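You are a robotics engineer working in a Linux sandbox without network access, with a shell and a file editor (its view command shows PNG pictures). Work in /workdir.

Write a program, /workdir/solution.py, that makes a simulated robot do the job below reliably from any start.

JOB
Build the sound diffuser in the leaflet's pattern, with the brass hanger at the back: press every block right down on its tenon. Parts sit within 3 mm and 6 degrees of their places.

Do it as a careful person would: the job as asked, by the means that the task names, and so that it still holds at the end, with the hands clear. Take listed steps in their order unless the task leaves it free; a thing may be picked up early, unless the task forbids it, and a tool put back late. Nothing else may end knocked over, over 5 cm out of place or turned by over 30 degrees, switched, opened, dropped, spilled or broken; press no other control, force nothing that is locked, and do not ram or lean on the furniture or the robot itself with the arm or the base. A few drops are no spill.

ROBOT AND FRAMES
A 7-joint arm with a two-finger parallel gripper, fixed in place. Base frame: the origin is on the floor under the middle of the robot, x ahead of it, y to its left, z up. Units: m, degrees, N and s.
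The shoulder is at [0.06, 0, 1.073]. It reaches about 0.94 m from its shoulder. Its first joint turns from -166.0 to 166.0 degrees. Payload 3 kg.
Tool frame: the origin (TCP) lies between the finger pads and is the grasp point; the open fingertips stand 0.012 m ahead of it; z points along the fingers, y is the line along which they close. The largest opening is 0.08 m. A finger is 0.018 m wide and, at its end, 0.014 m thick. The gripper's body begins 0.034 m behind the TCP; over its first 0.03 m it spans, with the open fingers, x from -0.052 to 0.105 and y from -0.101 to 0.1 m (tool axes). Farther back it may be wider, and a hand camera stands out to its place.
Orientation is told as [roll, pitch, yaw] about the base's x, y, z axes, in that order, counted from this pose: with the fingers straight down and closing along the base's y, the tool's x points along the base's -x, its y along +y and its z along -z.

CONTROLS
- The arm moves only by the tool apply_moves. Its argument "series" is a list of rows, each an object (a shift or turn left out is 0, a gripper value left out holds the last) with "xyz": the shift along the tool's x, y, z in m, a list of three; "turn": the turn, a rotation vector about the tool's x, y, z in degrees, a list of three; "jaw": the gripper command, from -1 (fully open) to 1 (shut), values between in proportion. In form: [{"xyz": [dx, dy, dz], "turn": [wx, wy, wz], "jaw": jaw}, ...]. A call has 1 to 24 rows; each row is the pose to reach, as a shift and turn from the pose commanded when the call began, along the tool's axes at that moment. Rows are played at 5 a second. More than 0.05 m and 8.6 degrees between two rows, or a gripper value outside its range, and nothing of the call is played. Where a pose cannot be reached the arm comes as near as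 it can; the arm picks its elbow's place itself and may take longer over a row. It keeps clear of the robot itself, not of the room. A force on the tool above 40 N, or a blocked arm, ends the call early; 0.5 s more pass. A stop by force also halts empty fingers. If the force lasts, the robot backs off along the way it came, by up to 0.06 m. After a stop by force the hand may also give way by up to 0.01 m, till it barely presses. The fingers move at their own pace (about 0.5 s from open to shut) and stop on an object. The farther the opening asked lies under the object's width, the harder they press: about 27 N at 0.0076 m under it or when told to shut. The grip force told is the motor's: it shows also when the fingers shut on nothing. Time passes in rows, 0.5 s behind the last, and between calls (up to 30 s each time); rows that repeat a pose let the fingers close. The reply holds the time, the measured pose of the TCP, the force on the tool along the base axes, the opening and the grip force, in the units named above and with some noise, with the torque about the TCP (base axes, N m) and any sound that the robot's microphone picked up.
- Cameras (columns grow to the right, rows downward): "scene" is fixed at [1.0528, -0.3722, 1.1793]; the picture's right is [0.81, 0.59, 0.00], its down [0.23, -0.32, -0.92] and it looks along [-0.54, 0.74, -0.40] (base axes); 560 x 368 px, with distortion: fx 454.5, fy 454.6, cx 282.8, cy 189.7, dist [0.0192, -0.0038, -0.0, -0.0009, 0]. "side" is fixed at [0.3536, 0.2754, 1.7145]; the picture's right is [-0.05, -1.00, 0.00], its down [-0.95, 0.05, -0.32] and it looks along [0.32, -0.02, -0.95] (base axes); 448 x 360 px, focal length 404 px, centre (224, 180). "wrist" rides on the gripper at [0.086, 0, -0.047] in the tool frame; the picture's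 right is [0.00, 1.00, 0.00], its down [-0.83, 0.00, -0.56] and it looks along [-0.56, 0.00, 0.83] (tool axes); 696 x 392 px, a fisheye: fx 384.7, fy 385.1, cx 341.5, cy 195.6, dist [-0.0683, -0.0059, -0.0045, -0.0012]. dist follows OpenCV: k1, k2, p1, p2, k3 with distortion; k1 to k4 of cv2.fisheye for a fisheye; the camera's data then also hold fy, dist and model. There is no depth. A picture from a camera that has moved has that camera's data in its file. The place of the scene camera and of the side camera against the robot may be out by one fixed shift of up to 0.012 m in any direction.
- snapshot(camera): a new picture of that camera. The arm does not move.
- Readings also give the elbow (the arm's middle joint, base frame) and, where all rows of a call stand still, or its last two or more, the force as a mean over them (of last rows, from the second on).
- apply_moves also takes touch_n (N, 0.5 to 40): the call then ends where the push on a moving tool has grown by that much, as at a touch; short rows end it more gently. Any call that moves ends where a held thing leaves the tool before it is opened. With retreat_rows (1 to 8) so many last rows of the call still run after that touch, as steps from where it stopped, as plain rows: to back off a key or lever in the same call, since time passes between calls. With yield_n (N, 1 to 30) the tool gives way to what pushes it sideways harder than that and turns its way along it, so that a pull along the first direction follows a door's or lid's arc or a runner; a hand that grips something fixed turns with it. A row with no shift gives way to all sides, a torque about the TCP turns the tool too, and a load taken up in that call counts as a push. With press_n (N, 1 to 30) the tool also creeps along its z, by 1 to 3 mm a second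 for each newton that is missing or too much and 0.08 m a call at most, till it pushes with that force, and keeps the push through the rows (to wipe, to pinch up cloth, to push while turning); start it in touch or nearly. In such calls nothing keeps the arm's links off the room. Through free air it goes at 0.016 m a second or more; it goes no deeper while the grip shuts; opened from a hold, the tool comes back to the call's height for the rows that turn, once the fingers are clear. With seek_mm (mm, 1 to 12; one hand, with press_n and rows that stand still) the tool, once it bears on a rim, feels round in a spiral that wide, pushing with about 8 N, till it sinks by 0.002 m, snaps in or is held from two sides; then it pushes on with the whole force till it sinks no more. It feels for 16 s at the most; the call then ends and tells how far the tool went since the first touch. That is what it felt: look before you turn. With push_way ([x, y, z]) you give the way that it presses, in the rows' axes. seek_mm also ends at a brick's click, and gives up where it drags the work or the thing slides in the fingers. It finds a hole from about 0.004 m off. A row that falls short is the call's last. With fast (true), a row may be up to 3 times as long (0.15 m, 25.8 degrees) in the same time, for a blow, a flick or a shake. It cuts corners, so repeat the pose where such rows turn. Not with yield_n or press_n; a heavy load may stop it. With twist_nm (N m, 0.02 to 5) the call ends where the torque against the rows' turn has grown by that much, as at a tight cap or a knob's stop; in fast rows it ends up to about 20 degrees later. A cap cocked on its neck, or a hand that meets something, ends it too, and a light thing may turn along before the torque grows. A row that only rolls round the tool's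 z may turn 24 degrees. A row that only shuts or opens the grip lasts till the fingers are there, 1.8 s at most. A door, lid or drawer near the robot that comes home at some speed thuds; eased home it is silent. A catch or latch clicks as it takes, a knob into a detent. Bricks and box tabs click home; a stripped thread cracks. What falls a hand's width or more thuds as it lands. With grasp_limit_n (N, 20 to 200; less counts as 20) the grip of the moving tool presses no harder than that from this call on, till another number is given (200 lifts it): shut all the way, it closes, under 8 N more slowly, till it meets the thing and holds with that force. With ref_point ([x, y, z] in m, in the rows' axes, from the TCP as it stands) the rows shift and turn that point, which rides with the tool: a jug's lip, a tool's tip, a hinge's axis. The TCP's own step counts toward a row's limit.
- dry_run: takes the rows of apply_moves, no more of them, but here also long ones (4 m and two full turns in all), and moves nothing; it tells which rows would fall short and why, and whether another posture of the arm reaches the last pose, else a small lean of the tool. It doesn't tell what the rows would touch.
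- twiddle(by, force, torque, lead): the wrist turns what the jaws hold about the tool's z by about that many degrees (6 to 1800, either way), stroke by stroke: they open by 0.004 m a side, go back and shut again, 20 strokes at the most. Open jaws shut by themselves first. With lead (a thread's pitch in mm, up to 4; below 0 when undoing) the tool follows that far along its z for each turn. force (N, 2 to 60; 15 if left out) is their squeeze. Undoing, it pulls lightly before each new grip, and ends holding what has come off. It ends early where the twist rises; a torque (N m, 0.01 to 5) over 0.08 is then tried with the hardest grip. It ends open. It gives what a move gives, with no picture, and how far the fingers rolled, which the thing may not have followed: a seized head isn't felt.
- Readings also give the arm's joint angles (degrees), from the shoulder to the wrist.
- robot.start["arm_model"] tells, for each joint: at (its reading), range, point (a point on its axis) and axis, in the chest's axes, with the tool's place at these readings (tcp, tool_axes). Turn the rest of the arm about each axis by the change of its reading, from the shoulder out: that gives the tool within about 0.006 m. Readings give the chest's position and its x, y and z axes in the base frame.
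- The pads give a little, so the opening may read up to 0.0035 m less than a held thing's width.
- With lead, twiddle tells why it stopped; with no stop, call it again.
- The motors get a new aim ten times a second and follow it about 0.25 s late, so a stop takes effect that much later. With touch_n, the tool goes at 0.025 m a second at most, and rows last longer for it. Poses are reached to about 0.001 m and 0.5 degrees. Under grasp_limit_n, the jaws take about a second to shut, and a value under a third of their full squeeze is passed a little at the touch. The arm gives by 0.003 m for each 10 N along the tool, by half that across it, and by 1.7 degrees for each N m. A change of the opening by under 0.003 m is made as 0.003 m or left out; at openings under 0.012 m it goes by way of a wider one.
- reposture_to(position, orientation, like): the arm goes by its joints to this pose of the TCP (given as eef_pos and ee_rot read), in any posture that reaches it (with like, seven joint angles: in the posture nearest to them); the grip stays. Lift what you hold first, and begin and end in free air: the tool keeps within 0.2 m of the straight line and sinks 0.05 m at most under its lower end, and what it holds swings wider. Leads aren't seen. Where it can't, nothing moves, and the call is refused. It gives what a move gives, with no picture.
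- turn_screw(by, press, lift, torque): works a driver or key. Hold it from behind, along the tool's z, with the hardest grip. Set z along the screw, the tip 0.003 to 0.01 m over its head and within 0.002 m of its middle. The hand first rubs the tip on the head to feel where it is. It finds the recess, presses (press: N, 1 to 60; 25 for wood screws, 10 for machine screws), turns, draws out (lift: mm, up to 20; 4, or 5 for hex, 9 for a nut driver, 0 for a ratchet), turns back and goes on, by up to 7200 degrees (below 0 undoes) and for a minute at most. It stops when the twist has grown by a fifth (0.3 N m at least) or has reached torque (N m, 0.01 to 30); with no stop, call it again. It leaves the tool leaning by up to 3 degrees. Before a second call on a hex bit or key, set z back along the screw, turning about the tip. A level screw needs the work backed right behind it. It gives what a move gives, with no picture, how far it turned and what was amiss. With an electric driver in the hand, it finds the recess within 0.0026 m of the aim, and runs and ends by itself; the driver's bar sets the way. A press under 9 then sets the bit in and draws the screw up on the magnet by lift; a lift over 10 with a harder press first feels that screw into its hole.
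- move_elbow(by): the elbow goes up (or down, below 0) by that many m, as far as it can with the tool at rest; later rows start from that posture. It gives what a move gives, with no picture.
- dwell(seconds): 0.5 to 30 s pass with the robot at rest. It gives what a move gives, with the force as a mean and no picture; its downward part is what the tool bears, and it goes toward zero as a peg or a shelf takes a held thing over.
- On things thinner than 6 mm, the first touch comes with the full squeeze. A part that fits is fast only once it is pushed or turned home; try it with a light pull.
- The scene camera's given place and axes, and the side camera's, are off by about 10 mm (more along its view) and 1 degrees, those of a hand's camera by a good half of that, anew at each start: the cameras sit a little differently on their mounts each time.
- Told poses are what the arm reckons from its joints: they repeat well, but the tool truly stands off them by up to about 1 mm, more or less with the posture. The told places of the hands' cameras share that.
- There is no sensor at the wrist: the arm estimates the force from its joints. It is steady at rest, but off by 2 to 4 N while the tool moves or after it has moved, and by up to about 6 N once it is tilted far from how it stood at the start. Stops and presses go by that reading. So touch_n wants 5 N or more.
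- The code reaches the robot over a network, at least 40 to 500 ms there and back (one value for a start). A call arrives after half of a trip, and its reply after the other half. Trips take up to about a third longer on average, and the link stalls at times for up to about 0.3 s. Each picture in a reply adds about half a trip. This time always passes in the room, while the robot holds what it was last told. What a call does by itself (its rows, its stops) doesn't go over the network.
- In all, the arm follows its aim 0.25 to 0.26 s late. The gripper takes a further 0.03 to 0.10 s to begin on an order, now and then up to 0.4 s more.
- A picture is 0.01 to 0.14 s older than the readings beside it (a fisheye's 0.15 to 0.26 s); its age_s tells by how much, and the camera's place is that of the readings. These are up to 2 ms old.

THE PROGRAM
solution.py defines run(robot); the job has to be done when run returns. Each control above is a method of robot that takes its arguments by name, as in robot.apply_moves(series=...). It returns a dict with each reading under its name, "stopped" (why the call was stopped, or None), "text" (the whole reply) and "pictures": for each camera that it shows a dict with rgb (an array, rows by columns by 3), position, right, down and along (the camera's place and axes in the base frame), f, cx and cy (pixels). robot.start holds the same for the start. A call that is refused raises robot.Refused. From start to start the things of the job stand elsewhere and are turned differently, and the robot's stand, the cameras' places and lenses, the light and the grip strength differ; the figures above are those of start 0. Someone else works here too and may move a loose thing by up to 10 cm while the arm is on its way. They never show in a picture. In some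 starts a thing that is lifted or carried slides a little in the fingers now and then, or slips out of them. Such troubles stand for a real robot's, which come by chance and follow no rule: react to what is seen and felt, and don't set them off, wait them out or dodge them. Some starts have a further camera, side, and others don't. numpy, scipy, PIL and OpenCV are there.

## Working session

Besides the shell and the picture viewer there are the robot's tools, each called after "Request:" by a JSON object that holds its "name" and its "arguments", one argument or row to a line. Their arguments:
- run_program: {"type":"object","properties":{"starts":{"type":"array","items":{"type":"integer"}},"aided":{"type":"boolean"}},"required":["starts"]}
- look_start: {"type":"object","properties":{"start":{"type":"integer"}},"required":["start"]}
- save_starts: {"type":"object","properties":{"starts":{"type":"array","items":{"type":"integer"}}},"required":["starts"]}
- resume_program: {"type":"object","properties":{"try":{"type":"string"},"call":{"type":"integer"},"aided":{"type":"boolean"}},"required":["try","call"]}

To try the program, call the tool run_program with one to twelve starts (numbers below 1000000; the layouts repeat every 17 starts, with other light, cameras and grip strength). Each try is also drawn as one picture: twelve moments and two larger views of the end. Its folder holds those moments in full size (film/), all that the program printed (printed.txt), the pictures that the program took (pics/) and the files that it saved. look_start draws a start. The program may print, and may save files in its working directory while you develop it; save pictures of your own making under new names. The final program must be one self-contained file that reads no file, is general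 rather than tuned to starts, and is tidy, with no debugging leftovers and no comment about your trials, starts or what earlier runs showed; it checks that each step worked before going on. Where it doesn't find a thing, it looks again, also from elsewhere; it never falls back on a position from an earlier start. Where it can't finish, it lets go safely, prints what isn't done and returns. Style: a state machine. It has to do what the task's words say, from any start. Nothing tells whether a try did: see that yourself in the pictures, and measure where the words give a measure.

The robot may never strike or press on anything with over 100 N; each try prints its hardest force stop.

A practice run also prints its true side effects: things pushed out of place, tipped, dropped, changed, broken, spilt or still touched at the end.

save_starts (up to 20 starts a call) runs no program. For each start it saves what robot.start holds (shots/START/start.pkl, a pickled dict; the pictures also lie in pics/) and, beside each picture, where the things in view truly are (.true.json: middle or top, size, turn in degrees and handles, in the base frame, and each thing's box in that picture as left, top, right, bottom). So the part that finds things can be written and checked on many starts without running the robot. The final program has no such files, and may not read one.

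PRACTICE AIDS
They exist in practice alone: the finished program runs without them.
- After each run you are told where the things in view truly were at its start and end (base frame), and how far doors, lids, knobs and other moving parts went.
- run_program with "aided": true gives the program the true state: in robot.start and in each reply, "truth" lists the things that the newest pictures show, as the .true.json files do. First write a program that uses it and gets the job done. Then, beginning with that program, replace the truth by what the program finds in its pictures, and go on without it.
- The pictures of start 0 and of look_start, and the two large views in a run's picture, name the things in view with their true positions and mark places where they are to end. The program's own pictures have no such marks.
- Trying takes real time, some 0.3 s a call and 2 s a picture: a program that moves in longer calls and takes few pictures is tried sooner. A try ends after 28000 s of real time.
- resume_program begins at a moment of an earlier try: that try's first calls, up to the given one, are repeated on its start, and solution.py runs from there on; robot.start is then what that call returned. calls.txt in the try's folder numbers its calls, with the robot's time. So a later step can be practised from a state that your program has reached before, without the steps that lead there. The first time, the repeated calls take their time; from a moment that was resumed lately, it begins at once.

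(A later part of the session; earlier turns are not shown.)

Request:
{"name": "run_program", "arguments": {
  "starts": [103,104,105,106,108,109,111,112,116,121,126,129]
}}

```text
start 103: the program ran to its end; ended at 611 s after 267 calls; force stops 0; side effects: none; picture: runs/015_start103/film.png
truly, at the start (base frame, m): orange block middle [0.494, 0.591, 0.77], turned 115.0 degrees; teal block middle [0.791, 0.192, 0.775], turned -44.0 degrees; cream block middle [0.445, 0.425, 0.788], turned -48.0 degrees; black block middle [0.736, 0.247, 0.763], turned -43.0 degrees; black block middle [0.764, 0.06, 0.763], turned 22.0 degrees; cream block middle [0.39, 0.48, 0.788], turned -42.0 degrees; orange block middle [0.391, 0.592, 0.8], turned -46.0 degrees; teal block middle [0.793, 0.303, 0.775], turned -41.0 degrees; cream block middle [0.501, 0.482, 0.788], turned -45.0 degrees; black block middle [0.846, 0.136, 0.763], turned -49.0 degrees; teal block middle [0.319, 0.51, 0.77], turned -129.0 degrees; orange block middle [0.735, 0.135, 0.8], turned -48.0 degrees; teal block middle [0.558, 0.538, 0.775], turned -43.0 degrees; orange block middle [0.68, 0.19, 0.8], turned -47.0 degrees; black block middle [0.848, 0.248, 0.763], turned -42.0 degrees; cream block middle [0.446, 0.523, 0.77], turned 94.0 degrees
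truly, at the end (base frame, m): orange block middle [0.494, 0.591, 0.77], turned 114.0 degrees; teal block middle [0.562, 0.181, 0.767], turned -45.0 degrees; cream block middle [0.445, 0.425, 0.788], turned -48.0 degrees; black block middle [0.586, 0.433, 0.781], turned -45.0 degrees; black block middle [0.721, 0.365, 0.781], turned -45.0 degrees; cream block middle [0.39, 0.48, 0.788], turned -42.0 degrees; orange block middle [0.391, 0.592, 0.8], turned -46.0 degrees; teal block middle [0.803, -0.018, 0.767], turned -45.0 degrees; cream block middle [0.502, 0.482, 0.788], turned -45.0 degrees; black block middle [0.586, 0.297, 0.782], turned -135.0 degrees; teal block middle [0.319, 0.51, 0.77], turned -130.0 degrees; orange block middle [0.726, 0.118, 0.8], turned -45.0 degrees; teal block middle [0.558, 0.538, 0.775], turned -43.0 degrees; orange block middle [0.753, 0.272, 0.8], turned -45.0 degrees; black block middle [0.586, 0.365, 0.781], turned -45.0 degrees; cream block middle [0.446, 0.523, 0.77], turned 94.0 degrees
Stopped, as no block of the next step can be found and taken up. Not mounted: orange at row 1, column 1; teal at row 1, column 2; cream at row 1, column 3; cream at row 2, column 2; orange at row 2, column 3; teal at row 2, column 4; cream at row 3, column 1; teal at row 3, column 3; orange at row 3, column 4; teal at row 4, column 1; orange at row 4, column 2; black at row 4, column 3; cream at row 4, column 4.
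mounted 3 setbacks 2 grasps 10 calls 267 real 751

start 104: the program ran to its end; ended at 1441 s after 651 calls; force stops 1, the hardest at 40 N; side effects: none; picture: runs/015_start104/film.png
truly, at the start (base frame, m): orange block middle [0.479, 0.585, 0.77], turned -33.0 degrees; teal block middle [0.756, 0.156, 0.775], turned -44.0 degrees; cream block middle [0.409, 0.39, 0.788], turned -48.0 degrees; black block middle [0.684, 0.213, 0.763], turned -60.0 degrees; black block middle [0.754, 0.045, 0.763], turned -47.0 degrees; cream block middle [0.354, 0.445, 0.788], turned -42.0 degrees; orange block middle [0.36, 0.572, 0.77], turned 25.0 degrees; teal block middle [0.757, 0.268, 0.775], turned -41.0 degrees; cream block middle [0.466, 0.446, 0.788], turned -45.0 degrees; black block middle [0.82, 0.109, 0.763], turned -87.0 degrees; teal block middle [0.282, 0.474, 0.77], turned 68.0 degrees; orange block middle [0.699, 0.1, 0.8], turned -48.0 degrees; teal block middle [0.513, 0.493, 0.77], turned -148.0 degrees; orange block middle [0.644, 0.155, 0.8], turned -47.0 degrees; black block middle [0.812, 0.213, 0.763], turned -42.0 degrees; cream block middle [0.41, 0.482, 0.77], turned 54.0 degrees
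truly, at the end (base frame, m): orange block middle [0.617, 0.329, 0.819], turned -135.0 degrees; teal block middle [0.617, 0.397, 0.794], turned -135.0 degrees; cream block middle [0.651, 0.363, 0.806], turned -45.0 degrees; black block middle [0.549, 0.261, 0.781], turned -45.0 degrees; black block middle [0.549, 0.397, 0.781], turned -45.0 degrees; cream block middle [0.583, 0.227, 0.806], turned -45.0 degrees; orange block middle [0.617, 0.261, 0.819], turned -135.0 degrees; teal block middle [0.481, 0.329, 0.794], turned -135.0 degrees; cream block middle [0.515, 0.363, 0.806], turned -45.0 degrees; black block middle [0.685, 0.329, 0.781], turned 134.0 degrees; teal block middle [0.583, 0.295, 0.794], turned -135.0 degrees; orange block middle [0.515, 0.295, 0.819], turned -45.0 degrees; teal block middle [0.651, 0.295, 0.794], turned -45.0 degrees; orange block middle [0.583, 0.431, 0.819], turned -45.0 degrees; black block middle [0.549, 0.329, 0.781], turned -46.0 degrees; cream block middle [0.583, 0.363, 0.806], turned -45.0 degrees
The diffuser is built: all 16 blocks are pressed home.
mounted 16 setbacks 0 grasps 30 calls 651 real 1745

start 105: the program ran to its end; ended at 1094 s after 554 calls; force stops 0; side effects: none; picture: runs/015_start105/film.png
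truly, at the start (base frame, m): orange block middle [0.538, 0.487, 0.8], turned -49.0 degrees; teal block middle [0.827, 0.086, 0.775], turned -44.0 degrees; cream block middle [0.48, 0.319, 0.788], turned -48.0 degrees; black block middle [0.771, 0.141, 0.763], turned -43.0 degrees; black block middle [0.815, -0.032, 0.763], turned 87.0 degrees; cream block middle [0.425, 0.374, 0.788], turned -42.0 degrees; orange block middle [0.416, 0.493, 0.77], turned 137.0 degrees; teal block middle [0.828, 0.197, 0.775], turned -41.0 degrees; cream block middle [0.537, 0.375, 0.788], turned -45.0 degrees; black block middle [0.89, 0.046, 0.763], turned -53.0 degrees; teal block middle [0.35, 0.398, 0.77], turned -36.0 degrees; orange block middle [0.77, 0.029, 0.8], turned -48.0 degrees; teal block middle [0.593, 0.432, 0.775], turned -43.0 degrees; orange block middle [0.715, 0.084, 0.8], turned -47.0 degrees; black block middle [0.883, 0.142, 0.763], turned -42.0 degrees; cream block middle [0.482, 0.431, 0.788], turned -46.0 degrees
truly, at the end (base frame, m): orange block middle [0.587, 0.224, 0.819], turned -45.0 degrees; teal block middle [0.553, 0.258, 0.794], turned -135.0 degrees; cream block middle [0.654, 0.156, 0.806], turned -45.0 degrees; black block middle [0.62, 0.326, 0.781], turned -45.0 degrees; black block middle [0.62, 0.258, 0.781], turned 45.0 degrees; cream block middle [0.587, 0.292, 0.806], turned -45.0 degrees; orange block middle [0.688, 0.258, 0.819], turned -45.0 degrees; teal block middle [0.688, 0.326, 0.794], turned -45.0 degrees; cream block middle [0.722, 0.292, 0.806], turned -45.0 degrees; black block middle [0.62, 0.19, 0.781], turned -45.0 degrees; teal block middle [0.654, 0.224, 0.794], turned -135.0 degrees; orange block middle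 [0.654, 0.36, 0.819], turned -135.0 degrees; teal block middle [0.722, 0.224, 0.794], turned 135.0 degrees; orange block middle [0.688, 0.19, 0.819], turned -45.0 degrees; black block middle [0.756, 0.258, 0.781], turned -135.0 degrees; cream block middle [0.654, 0.292, 0.806], turned -135.0 degrees
The diffuser is built: all 16 blocks are pressed home.
mounted 16 setbacks 0 grasps 26 calls 554 real 1495

start 106: the program ran to its end; ended at 1087 s after 587 calls; force stops 1, the hardest at 40 N; side effects: none; picture: runs/015_start106/film.png
truly, at the start (base frame, m): orange block middle [0.361, 0.523, 0.8], turned -49.0 degrees; teal block middle [0.65, 0.121, 0.775], turned -44.0 degrees; cream block middle [0.303, 0.354, 0.788], turned -48.0 degrees; black block middle [0.612, 0.182, 0.763], turned 142.0 degrees; black block middle [0.648, 0.009, 0.763], turned -47.0 degrees; cream block middle [0.248, 0.409, 0.788], turned -42.0 degrees; orange block middle [0.25, 0.521, 0.8], turned -46.0 degrees; teal block middle [0.651, 0.233, 0.775], turned -41.0 degrees; cream block middle [0.36, 0.411, 0.788], turned -45.0 degrees; black block middle [0.705, 0.066, 0.763], turned -49.0 degrees; teal block middle [0.182, 0.443, 0.77], turned -69.0 degrees; orange block middle [0.593, 0.064, 0.8], turned -48.0 degrees; teal block middle [0.462, 0.485, 0.77], turned 99.0 degrees; orange block middle [0.538, 0.119, 0.8], turned -47.0 degrees; black block middle [0.706, 0.177, 0.763], turned -42.0 degrees; cream block middle [0.296, 0.455, 0.77], turned 129.0 degrees
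truly, at the end (base frame, m): orange block middle [0.512, 0.225, 0.819], turned -45.0 degrees; teal block middle [0.377, 0.293, 0.794], turned -45.0 degrees; cream block middle [0.478, 0.327, 0.806], turned -135.0 degrees; black block middle [0.444, 0.225, 0.781], turned -45.0 degrees; black block middle [0.444, 0.361, 0.781], turned -45.0 degrees; cream block middle [0.41, 0.327, 0.806], turned -45.0 degrees; orange block middle [0.41, 0.259, 0.819], turned 45.0 degrees; teal block middle [0.512, 0.361, 0.794], turned -45.0 degrees; cream block middle [0.478, 0.191, 0.806], turned -45.0 degrees; black block middle [0.58, 0.293, 0.781], turned -45.0 degrees; teal block middle [0.546, 0.259, 0.794], turned 45.0 degrees; orange block middle [0.512, 0.293, 0.819], turned -45.0 degrees; teal block middle [0.478, 0.259, 0.794], turned 135.0 degrees; orange block middle [0.478, 0.395, 0.819], turned -45.0 degrees; black block middle [0.444, 0.293, 0.781], turned -46.0 degrees; cream block middle [0.546, 0.327, 0.806], turned -45.0 degrees
The diffuser is built: all 16 blocks are pressed home.
mounted 16 setbacks 2 grasps 25 calls 587 real 1506

start 108: the program ran to its end; ended at 1094 s after 506 calls; force stops 1, the hardest at 40 N; side effects: none; picture: runs/015_start108/film.png
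truly, at the start (base frame, m): orange block middle [0.467, 0.487, 0.8], turned -49.0 degrees; teal block middle [0.756, 0.086, 0.775], turned -44.0 degrees; cream block middle [0.409, 0.319, 0.788], turned -48.0 degrees; black block middle [0.701, 0.141, 0.763], turned -43.0 degrees; black block middle [0.754, -0.026, 0.763], turned -47.0 degrees; cream block middle [0.354, 0.374, 0.788], turned -42.0 degrees; orange block middle [0.356, 0.486, 0.8], turned -46.0 degrees; teal block middle [0.756, 0.224, 0.77], turned -1.0 degrees; cream block middle [0.466, 0.375, 0.788], turned -45.0 degrees; black block middle [0.811, 0.03, 0.763], turned -49.0 degrees; teal block middle [0.299, 0.429, 0.775], turned -44.0 degrees; orange block middle [0.699, 0.029, 0.8], turned -48.0 degrees; teal block middle [0.523, 0.432, 0.775], turned -43.0 degrees; orange block middle [0.644, 0.084, 0.8], turned -47.0 degrees; black block middle [0.812, 0.142, 0.763], turned -42.0 degrees; cream block middle [0.402, 0.425, 0.77], turned 30.0 degrees
truly, at the end (base frame, m): orange block middle [0.516, 0.224, 0.819], turned -45.0 degrees; teal block middle [0.618, 0.326, 0.794], turned -45.0 degrees; cream block middle [0.652, 0.292, 0.806], turned -45.0 degrees; black block middle [0.55, 0.19, 0.781], turned -45.0 degrees; black block middle [0.55, 0.326, 0.781], turned -45.0 degrees; cream block middle [0.584, 0.156, 0.806], turned -45.0 degrees; orange block middle [0.584, 0.36, 0.819], turned -45.0 degrees; teal block middle [0.584, 0.224, 0.794], turned -45.0 degrees; cream block middle [0.516, 0.292, 0.806], turned -45.0 degrees; black block middle [0.686, 0.258, 0.781], turned -45.0 degrees; teal block middle [0.652, 0.224, 0.794], turned -135.0 degrees; orange block middle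 [0.618, 0.19, 0.819], turned -45.0 degrees; teal block middle [0.482, 0.258, 0.794], turned -135.0 degrees; orange block middle [0.618, 0.258, 0.819], turned -45.0 degrees; black block middle [0.55, 0.258, 0.781], turned -45.0 degrees; cream block middle [0.584, 0.292, 0.806], turned 45.0 degrees
The diffuser is built: all 16 blocks are pressed home.
mounted 16 setbacks 1 grasps 23 calls 506 real 1431

start 109: the program ran to its end; ended at 975 s after 503 calls; force stops 1, the hardest at 40 N; side effects: none; picture: runs/015_start109/film.png
truly, at the start (base frame, m): orange block middle [0.432, 0.523, 0.8], turned -49.0 degrees; teal block middle [0.721, 0.121, 0.775], turned -44.0 degrees; cream block middle [0.374, 0.354, 0.788], turned -48.0 degrees; black block middle [0.665, 0.176, 0.763], turned -43.0 degrees; black block middle [0.719, 0.009, 0.763], turned -47.0 degrees; cream block middle [0.319, 0.409, 0.788], turned -42.0 degrees; orange block middle [0.352, 0.548, 0.77], turned -86.0 degrees; teal block middle [0.774, 0.294, 0.767], turned 45.0 degrees; cream block middle [0.431, 0.411, 0.788], turned -45.0 degrees; black block middle [0.776, 0.066, 0.763], turned -49.0 degrees; teal block middle [0.264, 0.465, 0.775], turned -44.0 degrees; orange block middle [0.664, 0.064, 0.8], turned -48.0 degrees; teal block middle [0.487, 0.467, 0.775], turned -43.0 degrees; orange block middle [0.609, 0.119, 0.8], turned -47.0 degrees; black block middle [0.777, 0.177, 0.763], turned -42.0 degrees; cream block middle [0.376, 0.466, 0.788], turned -46.0 degrees
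truly, at the end (base frame, m): orange block middle [0.55, 0.396, 0.819], turned -45.0 degrees; teal block middle [0.448, 0.294, 0.794], turned -45.0 degrees; cream block middle [0.482, 0.328, 0.806], turned -135.0 degrees; black block middle [0.516, 0.226, 0.781], turned -45.0 degrees; black block middle [0.516, 0.362, 0.781], turned -44.0 degrees; cream block middle [0.55, 0.192, 0.806], turned -45.0 degrees; orange block middle [0.584, 0.294, 0.819], turned 46.0 degrees; teal block middle [0.618, 0.26, 0.794], turned 135.0 degrees; cream block middle [0.55, 0.328, 0.806], turned 45.0 degrees; black block middle [0.652, 0.294, 0.781], turned -45.0 degrees; teal block middle [0.584, 0.362, 0.794], turned -45.0 degrees; orange block middle [0.482, 0.26, 0.819], turned -45.0 degrees; teal block middle [0.55, 0.26, 0.794], turned -45.0 degrees; orange block middle [0.584, 0.226, 0.819], turned -45.0 degrees; black block middle [0.516, 0.294, 0.781], turned -45.0 degrees; cream block middle [0.618, 0.328, 0.806], turned -45.0 degrees
The diffuser is built: all 16 blocks are pressed home.
mounted 16 setbacks 1 grasps 22 calls 503 real 1346

start 111: the program ran to its end; ended at 1276 s after 587 calls; force stops 2, the hardest at 40 N; side effects: none; picture: runs/015_start111/film.png
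truly, at the start (base frame, m): orange block middle [0.479, 0.64, 0.77], turned 30.0 degrees; teal block middle [0.756, 0.227, 0.775], turned -44.0 degrees; cream block middle [0.409, 0.46, 0.788], turned -48.0 degrees; black block middle [0.701, 0.282, 0.763], turned -43.0 degrees; black block middle [0.754, 0.115, 0.763], turned -47.0 degrees; cream block middle [0.354, 0.515, 0.788], turned -42.0 degrees; orange block middle [0.368, 0.653, 0.77], turned -103.0 degrees; teal block middle [0.765, 0.368, 0.77], turned 133.0 degrees; cream block middle [0.484, 0.515, 0.77], turned -100.0 degrees; black block middle [0.824, 0.2, 0.763], turned 118.0 degrees; teal block middle [0.299, 0.571, 0.775], turned -44.0 degrees; orange block middle [0.699, 0.17, 0.8], turned -48.0 degrees; teal block middle [0.549, 0.582, 0.77], turned -14.0 degrees; orange block middle [0.644, 0.226, 0.8], turned -47.0 degrees; black block middle [0.812, 0.284, 0.763], turned -42.0 degrees; cream block middle [0.411, 0.572, 0.788], turned -46.0 degrees
truly, at the end (base frame, m): orange block middle [0.618, 0.4, 0.819], turned -135.0 degrees; teal block middle [0.618, 0.468, 0.794], turned -46.0 degrees; cream block middle [0.516, 0.434, 0.806], turned -135.0 degrees; black block middle [0.55, 0.332, 0.781], turned -45.0 degrees; black block middle [0.55, 0.468, 0.781], turned -45.0 degrees; cream block middle [0.584, 0.298, 0.806], turned -45.0 degrees; orange block middle [0.618, 0.332, 0.819], turned -135.0 degrees; teal block middle [0.652, 0.366, 0.794], turned 45.0 degrees; cream block middle [0.652, 0.434, 0.806], turned 134.0 degrees; black block middle [0.55, 0.4, 0.781], turned -46.0 degrees; teal block middle [0.482, 0.401, 0.794], turned -45.0 degrees; orange block middle [0.516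, 0.367, 0.819], turned -45.0 degrees; teal block middle [0.584, 0.366, 0.794], turned -45.0 degrees; orange block middle [0.585, 0.502, 0.819], turned -45.0 degrees; black block middle [0.686, 0.4, 0.781], turned -45.0 degrees; cream block middle [0.584, 0.434, 0.806], turned -45.0 degrees
The diffuser is built: all 16 blocks are pressed home.
mounted 16 setbacks 0 grasps 27 calls 587 real 1725

start 112: the program ran to its end; ended at 1127 s after 499 calls; force stops 0; side effects: none; picture: runs/015_start112/film.png
truly, at the start (base frame, m): orange block middle [0.487, 0.53, 0.77], turned 60.0 degrees; teal block middle [0.756, 0.086, 0.775], turned -44.0 degrees; cream block middle [0.409, 0.319, 0.788], turned -48.0 degrees; black block middle [0.697, 0.155, 0.763], turned 81.0 degrees; black block middle [0.754, -0.026, 0.763], turned -47.0 degrees; cream block middle [0.354, 0.374, 0.788], turned -42.0 degrees; orange block middle [0.356, 0.486, 0.8], turned -46.0 degrees; teal block middle [0.757, 0.197, 0.775], turned -41.0 degrees; cream block middle [0.466, 0.375, 0.788], turned -45.0 degrees; black block middle [0.811, 0.03, 0.763], turned -49.0 degrees; teal block middle [0.299, 0.429, 0.775], turned -44.0 degrees; orange block middle [0.699, 0.029, 0.8], turned -48.0 degrees; teal block middle [0.523, 0.432, 0.775], turned -43.0 degrees; orange block middle [0.644, 0.084, 0.8], turned -47.0 degrees; black block middle [0.812, 0.142, 0.763], turned -42.0 degrees; cream block middle [0.426, 0.453, 0.77], turned 134.0 degrees
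truly, at the end (base frame, m): orange block middle [0.618, 0.258, 0.819], turned 45.0 degrees; teal block middle [0.482, 0.257, 0.794], turned -135.0 degrees; cream block middle [0.516, 0.292, 0.806], turned -44.0 degrees; black block middle [0.686, 0.259, 0.781], turned 136.0 degrees; black block middle [0.55, 0.326, 0.781], turned -45.0 degrees; cream block middle [0.585, 0.156, 0.806], turned -45.0 degrees; orange block middle [0.583, 0.36, 0.819], turned -44.0 degrees; teal block middle [0.618, 0.326, 0.794], turned -45.0 degrees; cream block middle [0.652, 0.293, 0.806], turned -45.0 degrees; black block middle [0.551, 0.19, 0.781], turned -45.0 degrees; teal block middle [0.584, 0.224, 0.794], turned -135.0 degrees; orange block middle [0.516, 0.224, 0.819], turned -45.0 degrees; teal block middle [0.652, 0.225, 0.794], turned -44.0 degrees; orange block middle [0.619, 0.191, 0.819], turned 45.0 degrees; black block middle [0.55, 0.258, 0.781], turned -45.0 degrees; cream block middle [0.584, 0.292, 0.806], turned 45.0 degrees
The diffuser is built: all 16 blocks are pressed home.
mounted 16 setbacks 0 grasps 22 calls 499 real 1526

start 116: the program ran to its end; ended at 935 s after 446 calls; force stops 0; side effects: none; picture: runs/015_start116/film.png
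truly, at the start (base frame, m): orange block middle [0.467, 0.487, 0.8], turned -49.0 degrees; teal block middle [0.756, 0.086, 0.775], turned -44.0 degrees; cream block middle [0.409, 0.319, 0.788], turned -48.0 degrees; black block middle [0.701, 0.141, 0.763], turned -43.0 degrees; black block middle [0.754, -0.026, 0.763], turned -47.0 degrees; cream block middle [0.354, 0.374, 0.788], turned -42.0 degrees; orange block middle [0.356, 0.486, 0.8], turned -46.0 degrees; teal block middle [0.757, 0.197, 0.775], turned -41.0 degrees; cream block middle [0.466, 0.375, 0.788], turned -45.0 degrees; black block middle [0.811, 0.03, 0.763], turned -49.0 degrees; teal block middle [0.299, 0.429, 0.775], turned -44.0 degrees; orange block middle [0.699, 0.029, 0.8], turned -48.0 degrees; teal block middle [0.523, 0.432, 0.775], turned -43.0 degrees; orange block middle [0.644, 0.084, 0.8], turned -47.0 degrees; black block middle [0.812, 0.142, 0.763], turned -42.0 degrees; cream block middle [0.411, 0.431, 0.788], turned -46.0 degrees
truly, at the end (base frame, m): orange block middle [0.618, 0.259, 0.819], turned -45.0 degrees; teal block middle [0.482, 0.259, 0.794], turned -45.0 degrees; cream block middle [0.516, 0.293, 0.806], turned -135.0 degrees; black block middle [0.55, 0.191, 0.781], turned -45.0 degrees; black block middle [0.55, 0.327, 0.781], turned -45.0 degrees; cream block middle [0.584, 0.157, 0.806], turned -45.0 degrees; orange block middle [0.516, 0.225, 0.819], turned -45.0 degrees; teal block middle [0.618, 0.327, 0.794], turned -45.0 degrees; cream block middle [0.584, 0.293, 0.806], turned 45.0 degrees; black block middle [0.686, 0.259, 0.781], turned -45.0 degrees; teal block middle [0.584, 0.225, 0.794], turned -45.0 degrees; orange block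 middle [0.618, 0.191, 0.819], turned -45.0 degrees; teal block middle [0.652, 0.225, 0.794], turned 135.0 degrees; orange block middle [0.584, 0.361, 0.819], turned -45.0 degrees; black block middle [0.55, 0.259, 0.781], turned -45.0 degrees; cream block middle [0.652, 0.293, 0.806], turned -45.0 degrees
The diffuser is built: all 16 blocks are pressed home.
mounted 16 setbacks 0 grasps 20 calls 446 real 1257

start 121: the program ran to its end; ended at 478 s after 257 calls; force stops 0; side effects: none; picture: runs/015_start121/film.png
truly, at the start (base frame, m): orange block middle [0.479, 0.585, 0.77], turned -33.0 degrees; teal block middle [0.756, 0.156, 0.775], turned -44.0 degrees; cream block middle [0.409, 0.39, 0.788], turned -48.0 degrees; black block middle [0.684, 0.213, 0.763], turned -60.0 degrees; black block middle [0.754, 0.045, 0.763], turned -47.0 degrees; cream block middle [0.354, 0.445, 0.788], turned -42.0 degrees; orange block middle [0.36, 0.572, 0.77], turned 25.0 degrees; teal block middle [0.757, 0.268, 0.775], turned -41.0 degrees; cream block middle [0.466, 0.446, 0.788], turned -45.0 degrees; black block middle [0.82, 0.109, 0.763], turned -87.0 degrees; teal block middle [0.282, 0.474, 0.77], turned 68.0 degrees; orange block middle [0.699, 0.1, 0.8], turned -48.0 degrees; teal block middle [0.513, 0.493, 0.77], turned -148.0 degrees; orange block middle [0.644, 0.155, 0.8], turned -47.0 degrees; black block middle [0.812, 0.213, 0.763], turned -42.0 degrees; cream block middle [0.41, 0.482, 0.77], turned 54.0 degrees
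truly, at the end (base frame, m): orange block middle [0.479, 0.585, 0.77], turned -31.0 degrees; teal block middle [0.712, 0.245, 0.775], turned -45.0 degrees; cream block middle [0.41, 0.39, 0.788], turned -48.0 degrees; black block middle [0.685, 0.329, 0.781], turned -44.0 degrees; black block middle [0.55, 0.397, 0.781], turned -44.0 degrees; cream block middle [0.354, 0.445, 0.788], turned -42.0 degrees; orange block middle [0.36, 0.572, 0.77], turned 28.0 degrees; teal block middle [0.782, -0.039, 0.767], turned -45.0 degrees; cream block middle [0.466, 0.446, 0.788], turned -45.0 degrees; black block middle [0.55, 0.261, 0.781], turned -135.0 degrees; teal block middle [0.282, 0.475, 0.77], turned 68.0 degrees; orange block middle [0.699, 0.1, 0.8], turned -48.0 degrees; teal block middle [0.513, 0.493, 0.77], turned -149.0 degrees; orange block middle [0.167, 0.548, 0.792], turned -45.0 degrees; black block middle [0.55, 0.329, 0.782], turned -135.0 degrees; cream block middle [0.41, 0.482, 0.77], turned 56.0 degrees
Stopped, as no block of the next step can be found and taken up. Not mounted: orange at row 1, column 1; teal at row 1, column 2; cream at row 1, column 3; cream at row 2, column 2; orange at row 2, column 3; teal at row 2, column 4; cream at row 3, column 1; black at row 3, column 2; teal at row 3, column 3; orange at row 3, column 4; teal at row 4, column 1; orange at row 4, column 2; cream at row 4, column 4.
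mounted 3 setbacks 4 grasps 9 calls 257 real 632

start 126: the program ran to its end; ended at 917 s after 463 calls; force stops 0; side effects: none; picture: runs/015_start126/film.png
truly, at the start (base frame, m): orange block middle [0.432, 0.523, 0.8], turned -49.0 degrees; teal block middle [0.721, 0.121, 0.775], turned -44.0 degrees; cream block middle [0.374, 0.354, 0.788], turned -48.0 degrees; black block middle [0.665, 0.176, 0.763], turned -43.0 degrees; black block middle [0.719, 0.009, 0.763], turned -47.0 degrees; cream block middle [0.319, 0.409, 0.788], turned -42.0 degrees; orange block middle [0.352, 0.548, 0.77], turned -86.0 degrees; teal block middle [0.774, 0.294, 0.767], turned 45.0 degrees; cream block middle [0.431, 0.411, 0.788], turned -45.0 degrees; black block middle [0.776, 0.066, 0.763], turned -49.0 degrees; teal block middle [0.264, 0.465, 0.775], turned -44.0 degrees; orange block middle [0.664, 0.064, 0.8], turned -48.0 degrees; teal block middle [0.487, 0.467, 0.775], turned -43.0 degrees; orange block middle [0.609, 0.119, 0.8], turned -47.0 degrees; black block middle [0.777, 0.177, 0.763], turned -42.0 degrees; cream block middle [0.376, 0.466, 0.788], turned -46.0 degrees
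truly, at the end (base frame, m): orange block middle [0.583, 0.225, 0.819], turned -45.0 degrees; teal block middle [0.447, 0.294, 0.794], turned -45.0 degrees; cream block middle [0.617, 0.327, 0.806], turned -45.0 degrees; black block middle [0.651, 0.293, 0.781], turned -45.0 degrees; black block middle [0.515, 0.361, 0.781], turned -45.0 degrees; cream block middle [0.548, 0.192, 0.806], turned -45.0 degrees; orange block middle [0.583, 0.293, 0.819], turned 45.0 degrees; teal block middle [0.617, 0.259, 0.794], turned 135.0 degrees; cream block middle [0.481, 0.328, 0.806], turned -45.0 degrees; black block middle [0.515, 0.226, 0.781], turned -44.0 degrees; teal block middle [0.583, 0.361, 0.794], turned -45.0 degrees; orange block middle [0.549, 0.395, 0.819], turned -45.0 degrees; teal block middle [0.549, 0.259, 0.794], turned -45.0 degrees; orange block middle [0.481, 0.26, 0.819], turned -46.0 degrees; black block middle [0.515, 0.294, 0.781], turned -46.0 degrees; cream block middle [0.549, 0.327, 0.806], turned -135.0 degrees
The diffuser is built: all 16 blocks are pressed home.
mounted 16 setbacks 1 grasps 20 calls 463 real 1248

start 129: the program ran to its end; ended at 1564 s after 744 calls; force stops 0; side effects: none; picture: runs/015_start129/film.png
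truly, at the start (base frame, m): orange block middle [0.487, 0.53, 0.77], turned 60.0 degrees; teal block middle [0.756, 0.086, 0.775], turned -44.0 degrees; cream block middle [0.409, 0.319, 0.788], turned -48.0 degrees; black block middle [0.697, 0.155, 0.763], turned 81.0 degrees; black block middle [0.754, -0.026, 0.763], turned -47.0 degrees; cream block middle [0.354, 0.374, 0.788], turned -42.0 degrees; orange block middle [0.356, 0.486, 0.8], turned -46.0 degrees; teal block middle [0.757, 0.197, 0.775], turned -41.0 degrees; cream block middle [0.466, 0.375, 0.788], turned -45.0 degrees; black block middle [0.811, 0.03, 0.763], turned -49.0 degrees; teal block middle [0.299, 0.429, 0.775], turned -44.0 degrees; orange block middle [0.699, 0.029, 0.8], turned -48.0 degrees; teal block middle [0.523, 0.432, 0.775], turned -43.0 degrees; orange block middle [0.644, 0.084, 0.8], turned -47.0 degrees; black block middle [0.812, 0.142, 0.763], turned -42.0 degrees; cream block middle [0.426, 0.453, 0.77], turned 134.0 degrees
truly, at the end (base frame, m): orange block middle [0.618, 0.258, 0.819], turned -45.0 degrees; teal block middle [0.584, 0.224, 0.794], turned 135.0 degrees; cream block middle [0.516, 0.291, 0.806], turned -45.0 degrees; black block middle [0.55, 0.19, 0.781], turned 135.0 degrees; black block middle [0.55, 0.325, 0.781], turned -45.0 degrees; cream block middle [0.584, 0.156, 0.806], turned -45.0 degrees; orange block middle [0.618, 0.19, 0.819], turned -45.0 degrees; teal block middle [0.618, 0.326, 0.794], turned -45.0 degrees; cream block middle [0.652, 0.292, 0.806], turned -45.0 degrees; black block middle [0.686, 0.258, 0.781], turned -45.0 degrees; teal block middle [0.652, 0.224, 0.794], turned -135.0 degrees; orange block middle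 [0.516, 0.224, 0.819], turned -135.0 degrees; teal block middle [0.482, 0.257, 0.794], turned -45.0 degrees; orange block middle [0.584, 0.359, 0.819], turned -45.0 degrees; black block middle [0.55, 0.258, 0.781], turned -45.0 degrees; cream block middle [0.584, 0.292, 0.806], turned -135.0 degrees
The diffuser is built: all 16 blocks are pressed home.
mounted 16 setbacks 8 grasps 34 calls 744 real 1856
```

```bash
cd /workdir; tail -n 22 runs/015_start103/log.txt | cut -c1-330; echo; tail -n 42 runs/015_start121/log.txt | cut -c1-330
```

```text
    hand [0.6 -0.1 1.6] d[0.1 -0.1 0.1] rot[0.1 0.0 0.2] ev0.61
    base d[-0.3 -0.1] yaw-0.03 sup0.91
     call 202 apply_moves {'touch_n': 12} z0.7853 F [-2.1 -1.6 4.6] w0.0448 
INSERT>PRESS #203 32s q[18 102 -20 52] 
     call 207 apply_moves {'touch_n': 22} z0.8113 F [-2.1 -1.1 2.8] w0.0000 stopped in row 20: touch
     call 209 apply_moves {'touch_n': 30} z0.8111 F [-2.9 -1.0 4.0] w0.0000 stopped in row 20: touch
    SETBACK 1 at line press1823
PRESS>SEARCH #210 21s q[22 103 -17 62] 
SEARCH>PLAN #221 26s q[8 113 -5 53] lacking [] c[-166 -81 22] c[-166 -1 22] o[-323 -0 34] c[-244 -81 22] t[-166 79 10] c_?[-234 -11 5] o_?[-249 71 5] t_?[-316 -111 4]L3 t[401 -140 1] t[90 -170 2] o[160 29 34] o[-10 -170 26] b[25 -71 16]
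PLAN>APPROACH #221 1s q[8 113 -5 53] PARK orange [-10 -170 26] h44 p0 cost0.0
APPROACH>GRASP #224 8s q[7 138 -2 34] 
GRASP>CARRY #228 7s q[6 137 -5 24] 
    hand [0.3 -0.0 26.8] d[0.4 -0.0 -0.6] rot[-0.1 -0.1 0.1] ev0.79
CARRY>SET_DOWN #231 9s q[-0 98 0 46] to None [250 -100 34]
    hand [0.5 -0.1 26.7] d[0.1 -0.1 -0.0] rot[0.0 0.3 0.0] ev0.81
     call 235 apply_moves {'touch_n': 6} z0.8293 F [-0.3 0.0 0.9] w0.0448 stopped in row 5: touch
SET_DOWN>PLAN #237 13s q[0 97 0 48] 
    SETBACK 2 at line plan1682
PLAN>SEARCH #237 0s q[0 97 0 48] 
SEARCH>PLAN #266 51s q[25 101 -14 59] lacking [] c[-166 -81 22] c[-166 -1 22] o[-322 -1 35] c[-244 -81 22] t[-166 79 10] c_?[-234 -11 5] o_?[-249 71 5] t_?[-316 -111 4]L3 t[401 -140 1] t[90 -170 2] o[160 29 34] b[25 -71 16] o[250 -100 34]
PLAN>GIVE_UP #266 0s q[25 101 -14 59] 
GIVE_UP>DONE #267 2s q[26 98 -12 65] 

GRASP>CARRY #155 7s q[-11 100 13 36] 
    hand [0.2 0.2 1.2] d[-0.1 0.2 -1.3] rot[-0.0 -0.9 0.2] ev0.73
CARRY>INSERT #158 8s q[-8 88 8 48] to (0, 3) [72 72 15]
    hand [0.3 0.3 1.1] d[0.1 0.0 -0.1] rot[-0.0 -0.4 0.0] ev0.71
    base d[0.7 -0.1] yaw0.45 sup0.95
     call 162 apply_moves {'touch_n': 12} z0.7846 F [-3.6 -1.9 5.3] w0.0448 
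INSERT>PRESS #163 19s q[-7 86 9 45] 
     call 167 apply_moves {'touch_n': 22} z0.8087 F [-2.4 -1.3 4.0] w0.0000 stopped in row 22: touch heard: snap
PRESS>PLAN #168 11s q[-8 88 8 54] 
PLAN>APPROACH #168 1s q[-8 88 8 54] PARK teal [244 -2 10] h45 p24 cost0.5
APPROACH>GRASP #171 5s q[0 48 -12 94] 
GRASP>CARRY #175 7s q[0 46 -12 86] 
     call 176 apply_moves {} z0.8252 F [0.1 1.3 0.8] w0.0000 stopped in row 3: the held thing left the tool; the commanded pose is now the measured one
    SETBACK 3 at line carry1746
CARRY>SEARCH #176 2s q[0 48 -12 88] 
    NO ROUTE
    NO ROUTE
SEARCH>PLAN #182 14s q[8 87 -7 63] lacking [] o[243 -82 35] c[-167 1 22] c[-167 -79 22] o_?[-331 17 5] c[-245 -78 22] o_?[-255 109 4] c_?[-232 -12 5] t_?[-318 -107 4] t_?[-166 67 4] b[323 9 -3] t[398 -122 1] b[-25 -24 16] o[-452 -136 26] t[242 5 9]
PLAN>APPROACH #182 1s q[8 87 -7 63] PARK teal [242 5 9] h45 p11 cost0.6
APPROACH>GRASP #185 6s q[2 64 -8 74] 
GRASP>CARRY #189 9s q[2 69 -8 64] 
    hand [-2.9 -0.0 17.0] d[0.6 -0.0 -1.0] rot[0.2 -0.0 -0.1] ev0.70
CARRY>SET_DOWN #192 6s q[4 77 -8 65] to None [150 30 9]
    hand [-3.0 -0.1 16.9] d[-0.0 -0.0 -0.2] rot[0.1 0.9 0.0] ev0.68
     call 196 apply_moves {'touch_n': 6} z0.7933 F [0.4 0.0 1.3] w0.0446 stopped in row 4: touch
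SET_DOWN>PLAN #198 9s q[4 78 -8 68] 
PLAN>APPROACH #198 1s q[4 78 -8 68] MOUNT black [323 9 -3] h182 p0 cost0.0
APPROACH>GRASP #202 7s q[17 65 -16 64] 
GRASP>CARRY #207 8s q[16 61 -18 54] 
    hand [-0.1 0.2 0.6] d[0.0 0.2 -1.4] rot[0.7 -1.8 0.0] ev0.71
CARRY>INSERT #211 13s q[15 126 -13 34] to (3, 2) [24 -72 15]
    hand [-0.1 0.1 0.8] d[-0.0 -0.1 0.2] rot[0.2 0.7 0.3] ev0.62
    base d[-1.2 0.3] yaw-0.62 sup0.93
     call 215 apply_moves {'touch_n': 12} z0.7835 F [-2.2 -2.0 4.0] w0.0448 
INSERT>PRESS #216 22s q[12 124 -17 27] 
     call 220 apply_moves {'touch_n': 22} z0.8089 F [-2.7 0.2 1.8] w0.0000 stopped in row 19: touch heard: snap
PRESS>PLAN #221 10s q[19 126 -10 37] 
    SETBACK 4 at line plan1682
PLAN>SEARCH #221 0s q[19 126 -10 37] 
SEARCH>PLAN #256 52s q[34 113 -13 55] lacking [] o[245 -80 35] c[-165 -1 22] c[-165 -81 22] o_?[-330 13 5] c[-243 -81 22] o_?[-255 106 4] c_?[-231 -15 5] t_?[-316 -113 4]L4 t_?[-166 65 4] t[401 -118 1] b[-23 -24 16] o[-449 -142 26] t[151 31 9]
PLAN>GIVE_UP #256 0s q[34 113 -13 55] 
GIVE_UP>DONE #257 1s q[35 110 -10 61] 
```

```bash
cd /workdir; python3 rep.py 015 0; for s in 104 105 106 108 109 111 112 116 126 129; do echo == $s; grep -B2 -A1 SETBACK runs/015_start$s/log.txt | cut -c1-170; done
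```

```text
== 015_start103 cam [1.1 5.0 -2.4] [0.2 0.8 0.2] cast [0.27 -0.48 
  B-12 pa:t pa:o B pa:t11 B-12 pa:o pa:o B-12 ! pa:o !
  ins stops 2 of 4 seeks 2 2nd press 1 snaps 3 heard []
== 015_start104 cam [-4.0 -0.4 12.9] [-0.4 0.5 -0.3] cast [0.27 -0
  B-12 pa:t B pa:o B pa:t25 B T T pr:t_12 pr:t_-35 T pr:t_8 pr:t_-35 T C C C pr:c_ pr:c_ pr:c_35 C O O pr:o_ pr:o_35 O pr:o_ pr:o_45 O
  ins stops 3 of 16 seeks 3 2nd press 0 snaps 16 heard []
== 015_start105 cam [-4.9 -0.1 -0.8] [-0.0 0.7 -0.4] cast [0.22 -0
  pa:o B pa:o pa:t B pa:t pr:b25 B pr:b35 B T T pa:o T-11 pr:t_-10 pr:t_45 T C C C C O O O pr:o_44 O
  ins stops 4 of 16 seeks 4 2nd press 0 snaps 16 heard []
== 015_start106 cam [-3.7 2.9 5.3] [-0.0 0.4 0.7] cast [0.21 -0.37
  B B-11 pa:t B pa:o B-11 T T12 pa:c pr:t_-25 T ! T pa:c pr:t_25 pr:t_44 T ! T C C C11 pr:c_35 pr:c_34 C O O O-11 O
  ins stops 2 of 16 seeks 2 2nd press 0 snaps 16 heard []
== 015_start108 cam [-2.6 0.4 -2.4] [0.2 0.2 -0.1] cast [0.26 -0.4
  B B B-11 pa:o B T12 ! T pa:o T11 pa:o T pr:t_ pr:t_45 T C C C pr:c_34 C O O O O
  ins stops 1 of 16 seeks 1 2nd press 0 snaps 16 heard []
== 015_start109 cam [1.1 -4.5 8.7] [-0.0 -0.2 -0.1] cast [0.27 -0.
  B B B-11 pa:o B T11 T11 ! pa:t T pr:t_-28 T pa:o T C C C C O O O pr:o_-34 O
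  ins stops 4 of 17 seeks 4 2nd press 1 snaps 16 heard []
== 015_start111 cam [-2.0 4.0 1.1] [0.3 -0.6 -0.1] cast [0.23 -0.4
  B-11 pa:t11 B B-12 pa:o B T T9 pr:t_ pr:t_-35 T pr:t_ pr:t_-35 T C C C pr:c_24 pr:c_-35 C O O pr:o_-35 O pr:o_ pr:o_44 O
  ins stops 4 of 16 seeks 4 2nd press 0 snaps 16 heard []
== 015_start112 cam [-1.6 3.1 3.4] [0.7 -0.1 0.6] cast [0.23 -0.35
  B B-12 pa:t B pa:t24 B T T T pa:o T C C C pr:c_34 C O O O pr:o_ pr:o_-35 O
  ins stops 2 of 16 seeks 2 2nd press 1 snaps 16 heard []
== 015_start116 cam [5.0 -2.3 -0.9] [-0.2 -0.3 0.0] cast [0.24 -0.
  B B-12 pa:t B pa:o B T T11 pa:o T-11 pa:o T C C C C O O O O
  ins stops 3 of 16 seeks 3 2nd press 0 snaps 16 heard []
== 015_start121 cam [-2.0 -0.5 6.2] [-0.1 -0.3 0.2] cast [0.25 -0.
  B-12 pa:t B ! B12 ! pa:o B pa:t24 ! pa:t11 B !
  ins stops 0 of 4 seeks 0 2nd press 1 snaps 3 heard []
== 015_start126 cam [10.9 4.7 -1.7] [-0.7 -0.1 0.5] cast [0.25 -0.
  B B B-11 pa:o B T9 T11 pr:t_-29 T pa:o ! pa:o T C C C C O O O pr:o_-35 O
  ins stops 1 of 16 seeks 1 2nd press 1 snaps 16 heard []
== 015_start129 cam [-2.9 0.9 -7.0] [-0.2 -0.0 -0.9] cast [0.31 -0
  B B-12 pa:t ! pa:t11 ! pa:t B ! B pa:t24 B T ! T T pa:o T8 ! pa:t T pa:o pr:t_-34 T C C C pa:o pr:c_34 ! pa:o pr:c_44 C O O O ! O pr:o_ ! pr:o_44 O
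  ins stops 4 of 17 seeks 4 2nd press 1 snaps 16 heard []
== 104
== 105
== 106
SET_DOWN>PLAN #237 11s q[-8 73 -9 121] 
PLAN>APPROACH #237 1s q[-8 73 -9 121] MOUNT teal [-430 -119 2] h104 p0 cost0.0
    SETBACK 1 at line approach1718
APPROACH>SEARCH #240 5s q[-6 135 2 34] 
--
SET_DOWN>PLAN #328 10s q[7 141 131 15] 
PLAN>APPROACH #328 0s q[7 141 131 15] MOUNT teal [-430 -119 1] h105 p0 cost0.5
    SETBACK 2 at line approach1718
APPROACH>SEARCH #331 4s q[-8 135 3 34] 
== 108
APPROACH>GRASP #142 6s q[-6 74 -3 69] 
     call 145 apply_moves {'touch_n': 8.0} z0.8164 F [0.3 -0.5 2.1] w0.0568 stopped in row 3: touch
    SETBACK 1 at line grasp1732
GRASP>SEARCH #145 6s q[-6 78 -4 60] 
== 109
     call 176 apply_moves {'touch_n': 22} z0.8358 F [0.7 1.3 4.4] w0.0000 stopped in row 19: touch
     call 178 apply_moves {'touch_n': 30} z0.8359 F [-0.5 1.6 3.9] w0.0000 stopped in row 21: touch
    SETBACK 1 at line press1823
PRESS>SEARCH #179 18s q[4 131 -3 49] 
== 111
== 112
== 116
== 126
PRESS>PLAN #216 10s q[2 113 -1 42] 
PLAN>APPROACH #216 1s q[2 113 -1 42] PARK orange [-244 79 35] h40 p0 cost0.0
    SETBACK 1 at line approach1718
APPROACH>SEARCH #219 5s q[9 107 -6 45] 
== 129
APPROACH>GRASP #83 5s q[-6 82 5 55] 
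     call 86 apply_moves {'touch_n': 8.0} z0.8148 F [1.7 1.7 2.4] w0.0568 stopped in row 3: touch
    SETBACK 1 at line grasp1732
GRASP>SEARCH #86 6s q[-7 82 7 49] 
--
GRASP>CARRY #106 8s q[13 76 -30 44] 
     call 107 apply_moves {} z0.8466 F [1.3 1.1 -0.6] w0.0028 stopped in row 3: the held thing left the tool; the commanded pose is now the measured one
    SETBACK 2 at line carry1746
CARRY>SEARCH #107 2s q[15 79 -29 48] 
--
GRASP>CARRY #143 8s q[-10 62 12 53] 
     call 144 apply_moves {} z0.8048 F [2.5 1.4 -0.6] w0.0120 stopped in row 2: the held thing left the tool; the commanded pose is now the measured one
    SETBACK 3 at line carry1746
CARRY>SEARCH #144 2s q[-11 65 11 55] 
--
    hand [-0.1 0.5 1.2] d[-0.1 0.5 -1.0] rot[-0.1 -0.7 -0.1] ev0.80
     call 223 apply_moves {} z0.9242 F [1.2 1.7 0.8] w0.0000 stopped in row 13: the held thing left the tool; the commanded pose is now the measured one
    SETBACK 4 at line carry1758
CARRY>SEARCH #223 8s q[-5 104 3 50] 
--
     call 317 apply_moves {'touch_n': 22} z0.8354 F [1.9 0.6 5.1] w0.0000 stopped in row 21: touch
     call 319 apply_moves {'touch_n': 30} z0.8355 F [2.8 1.4 4.7] w0.0000 stopped in row 22: touch
    SETBACK 5 at line press1823
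PRESS>SEARCH #320 20s q[0 101 -4 56] 
--
GRASP>CARRY #518 7s q[11 105 -47 59] 
     call 519 apply_moves {} z0.8629 F [1.4 2.4 1.7] w0.0000 stopped in row 3: the held thing left the tool; the commanded pose is now the measured one
    SETBACK 6 at line carry1746
CARRY>SEARCH #519 2s q[13 108 -44 64] 
--
GRASP>CARRY #641 4s q[1 146 -1 21] 
     call 642 apply_moves {} z0.8670 F [2.8 1.7 -0.2] w0.0000 stopped in row 2: the held thing left the tool; the commanded pose is now the measured one
    SETBACK 7 at line carry1746
CARRY>SEARCH #642 1s q[1 146 -1 27] 
--
    hand [0.5 0.6 -2.6] d[-0.1 0.6 -0.4] rot[0.1 0.5 -0.2] ev0.74
     call 683 apply_moves {} z0.8081 F [1.6 1.2 -1.4] w0.0000 stopped in row 13: the held thing left the tool; the commanded pose is now the measured one
    SETBACK 8 at line carry1758
CARRY>SEARCH #683 5s q[-17 102 18 39] 
```

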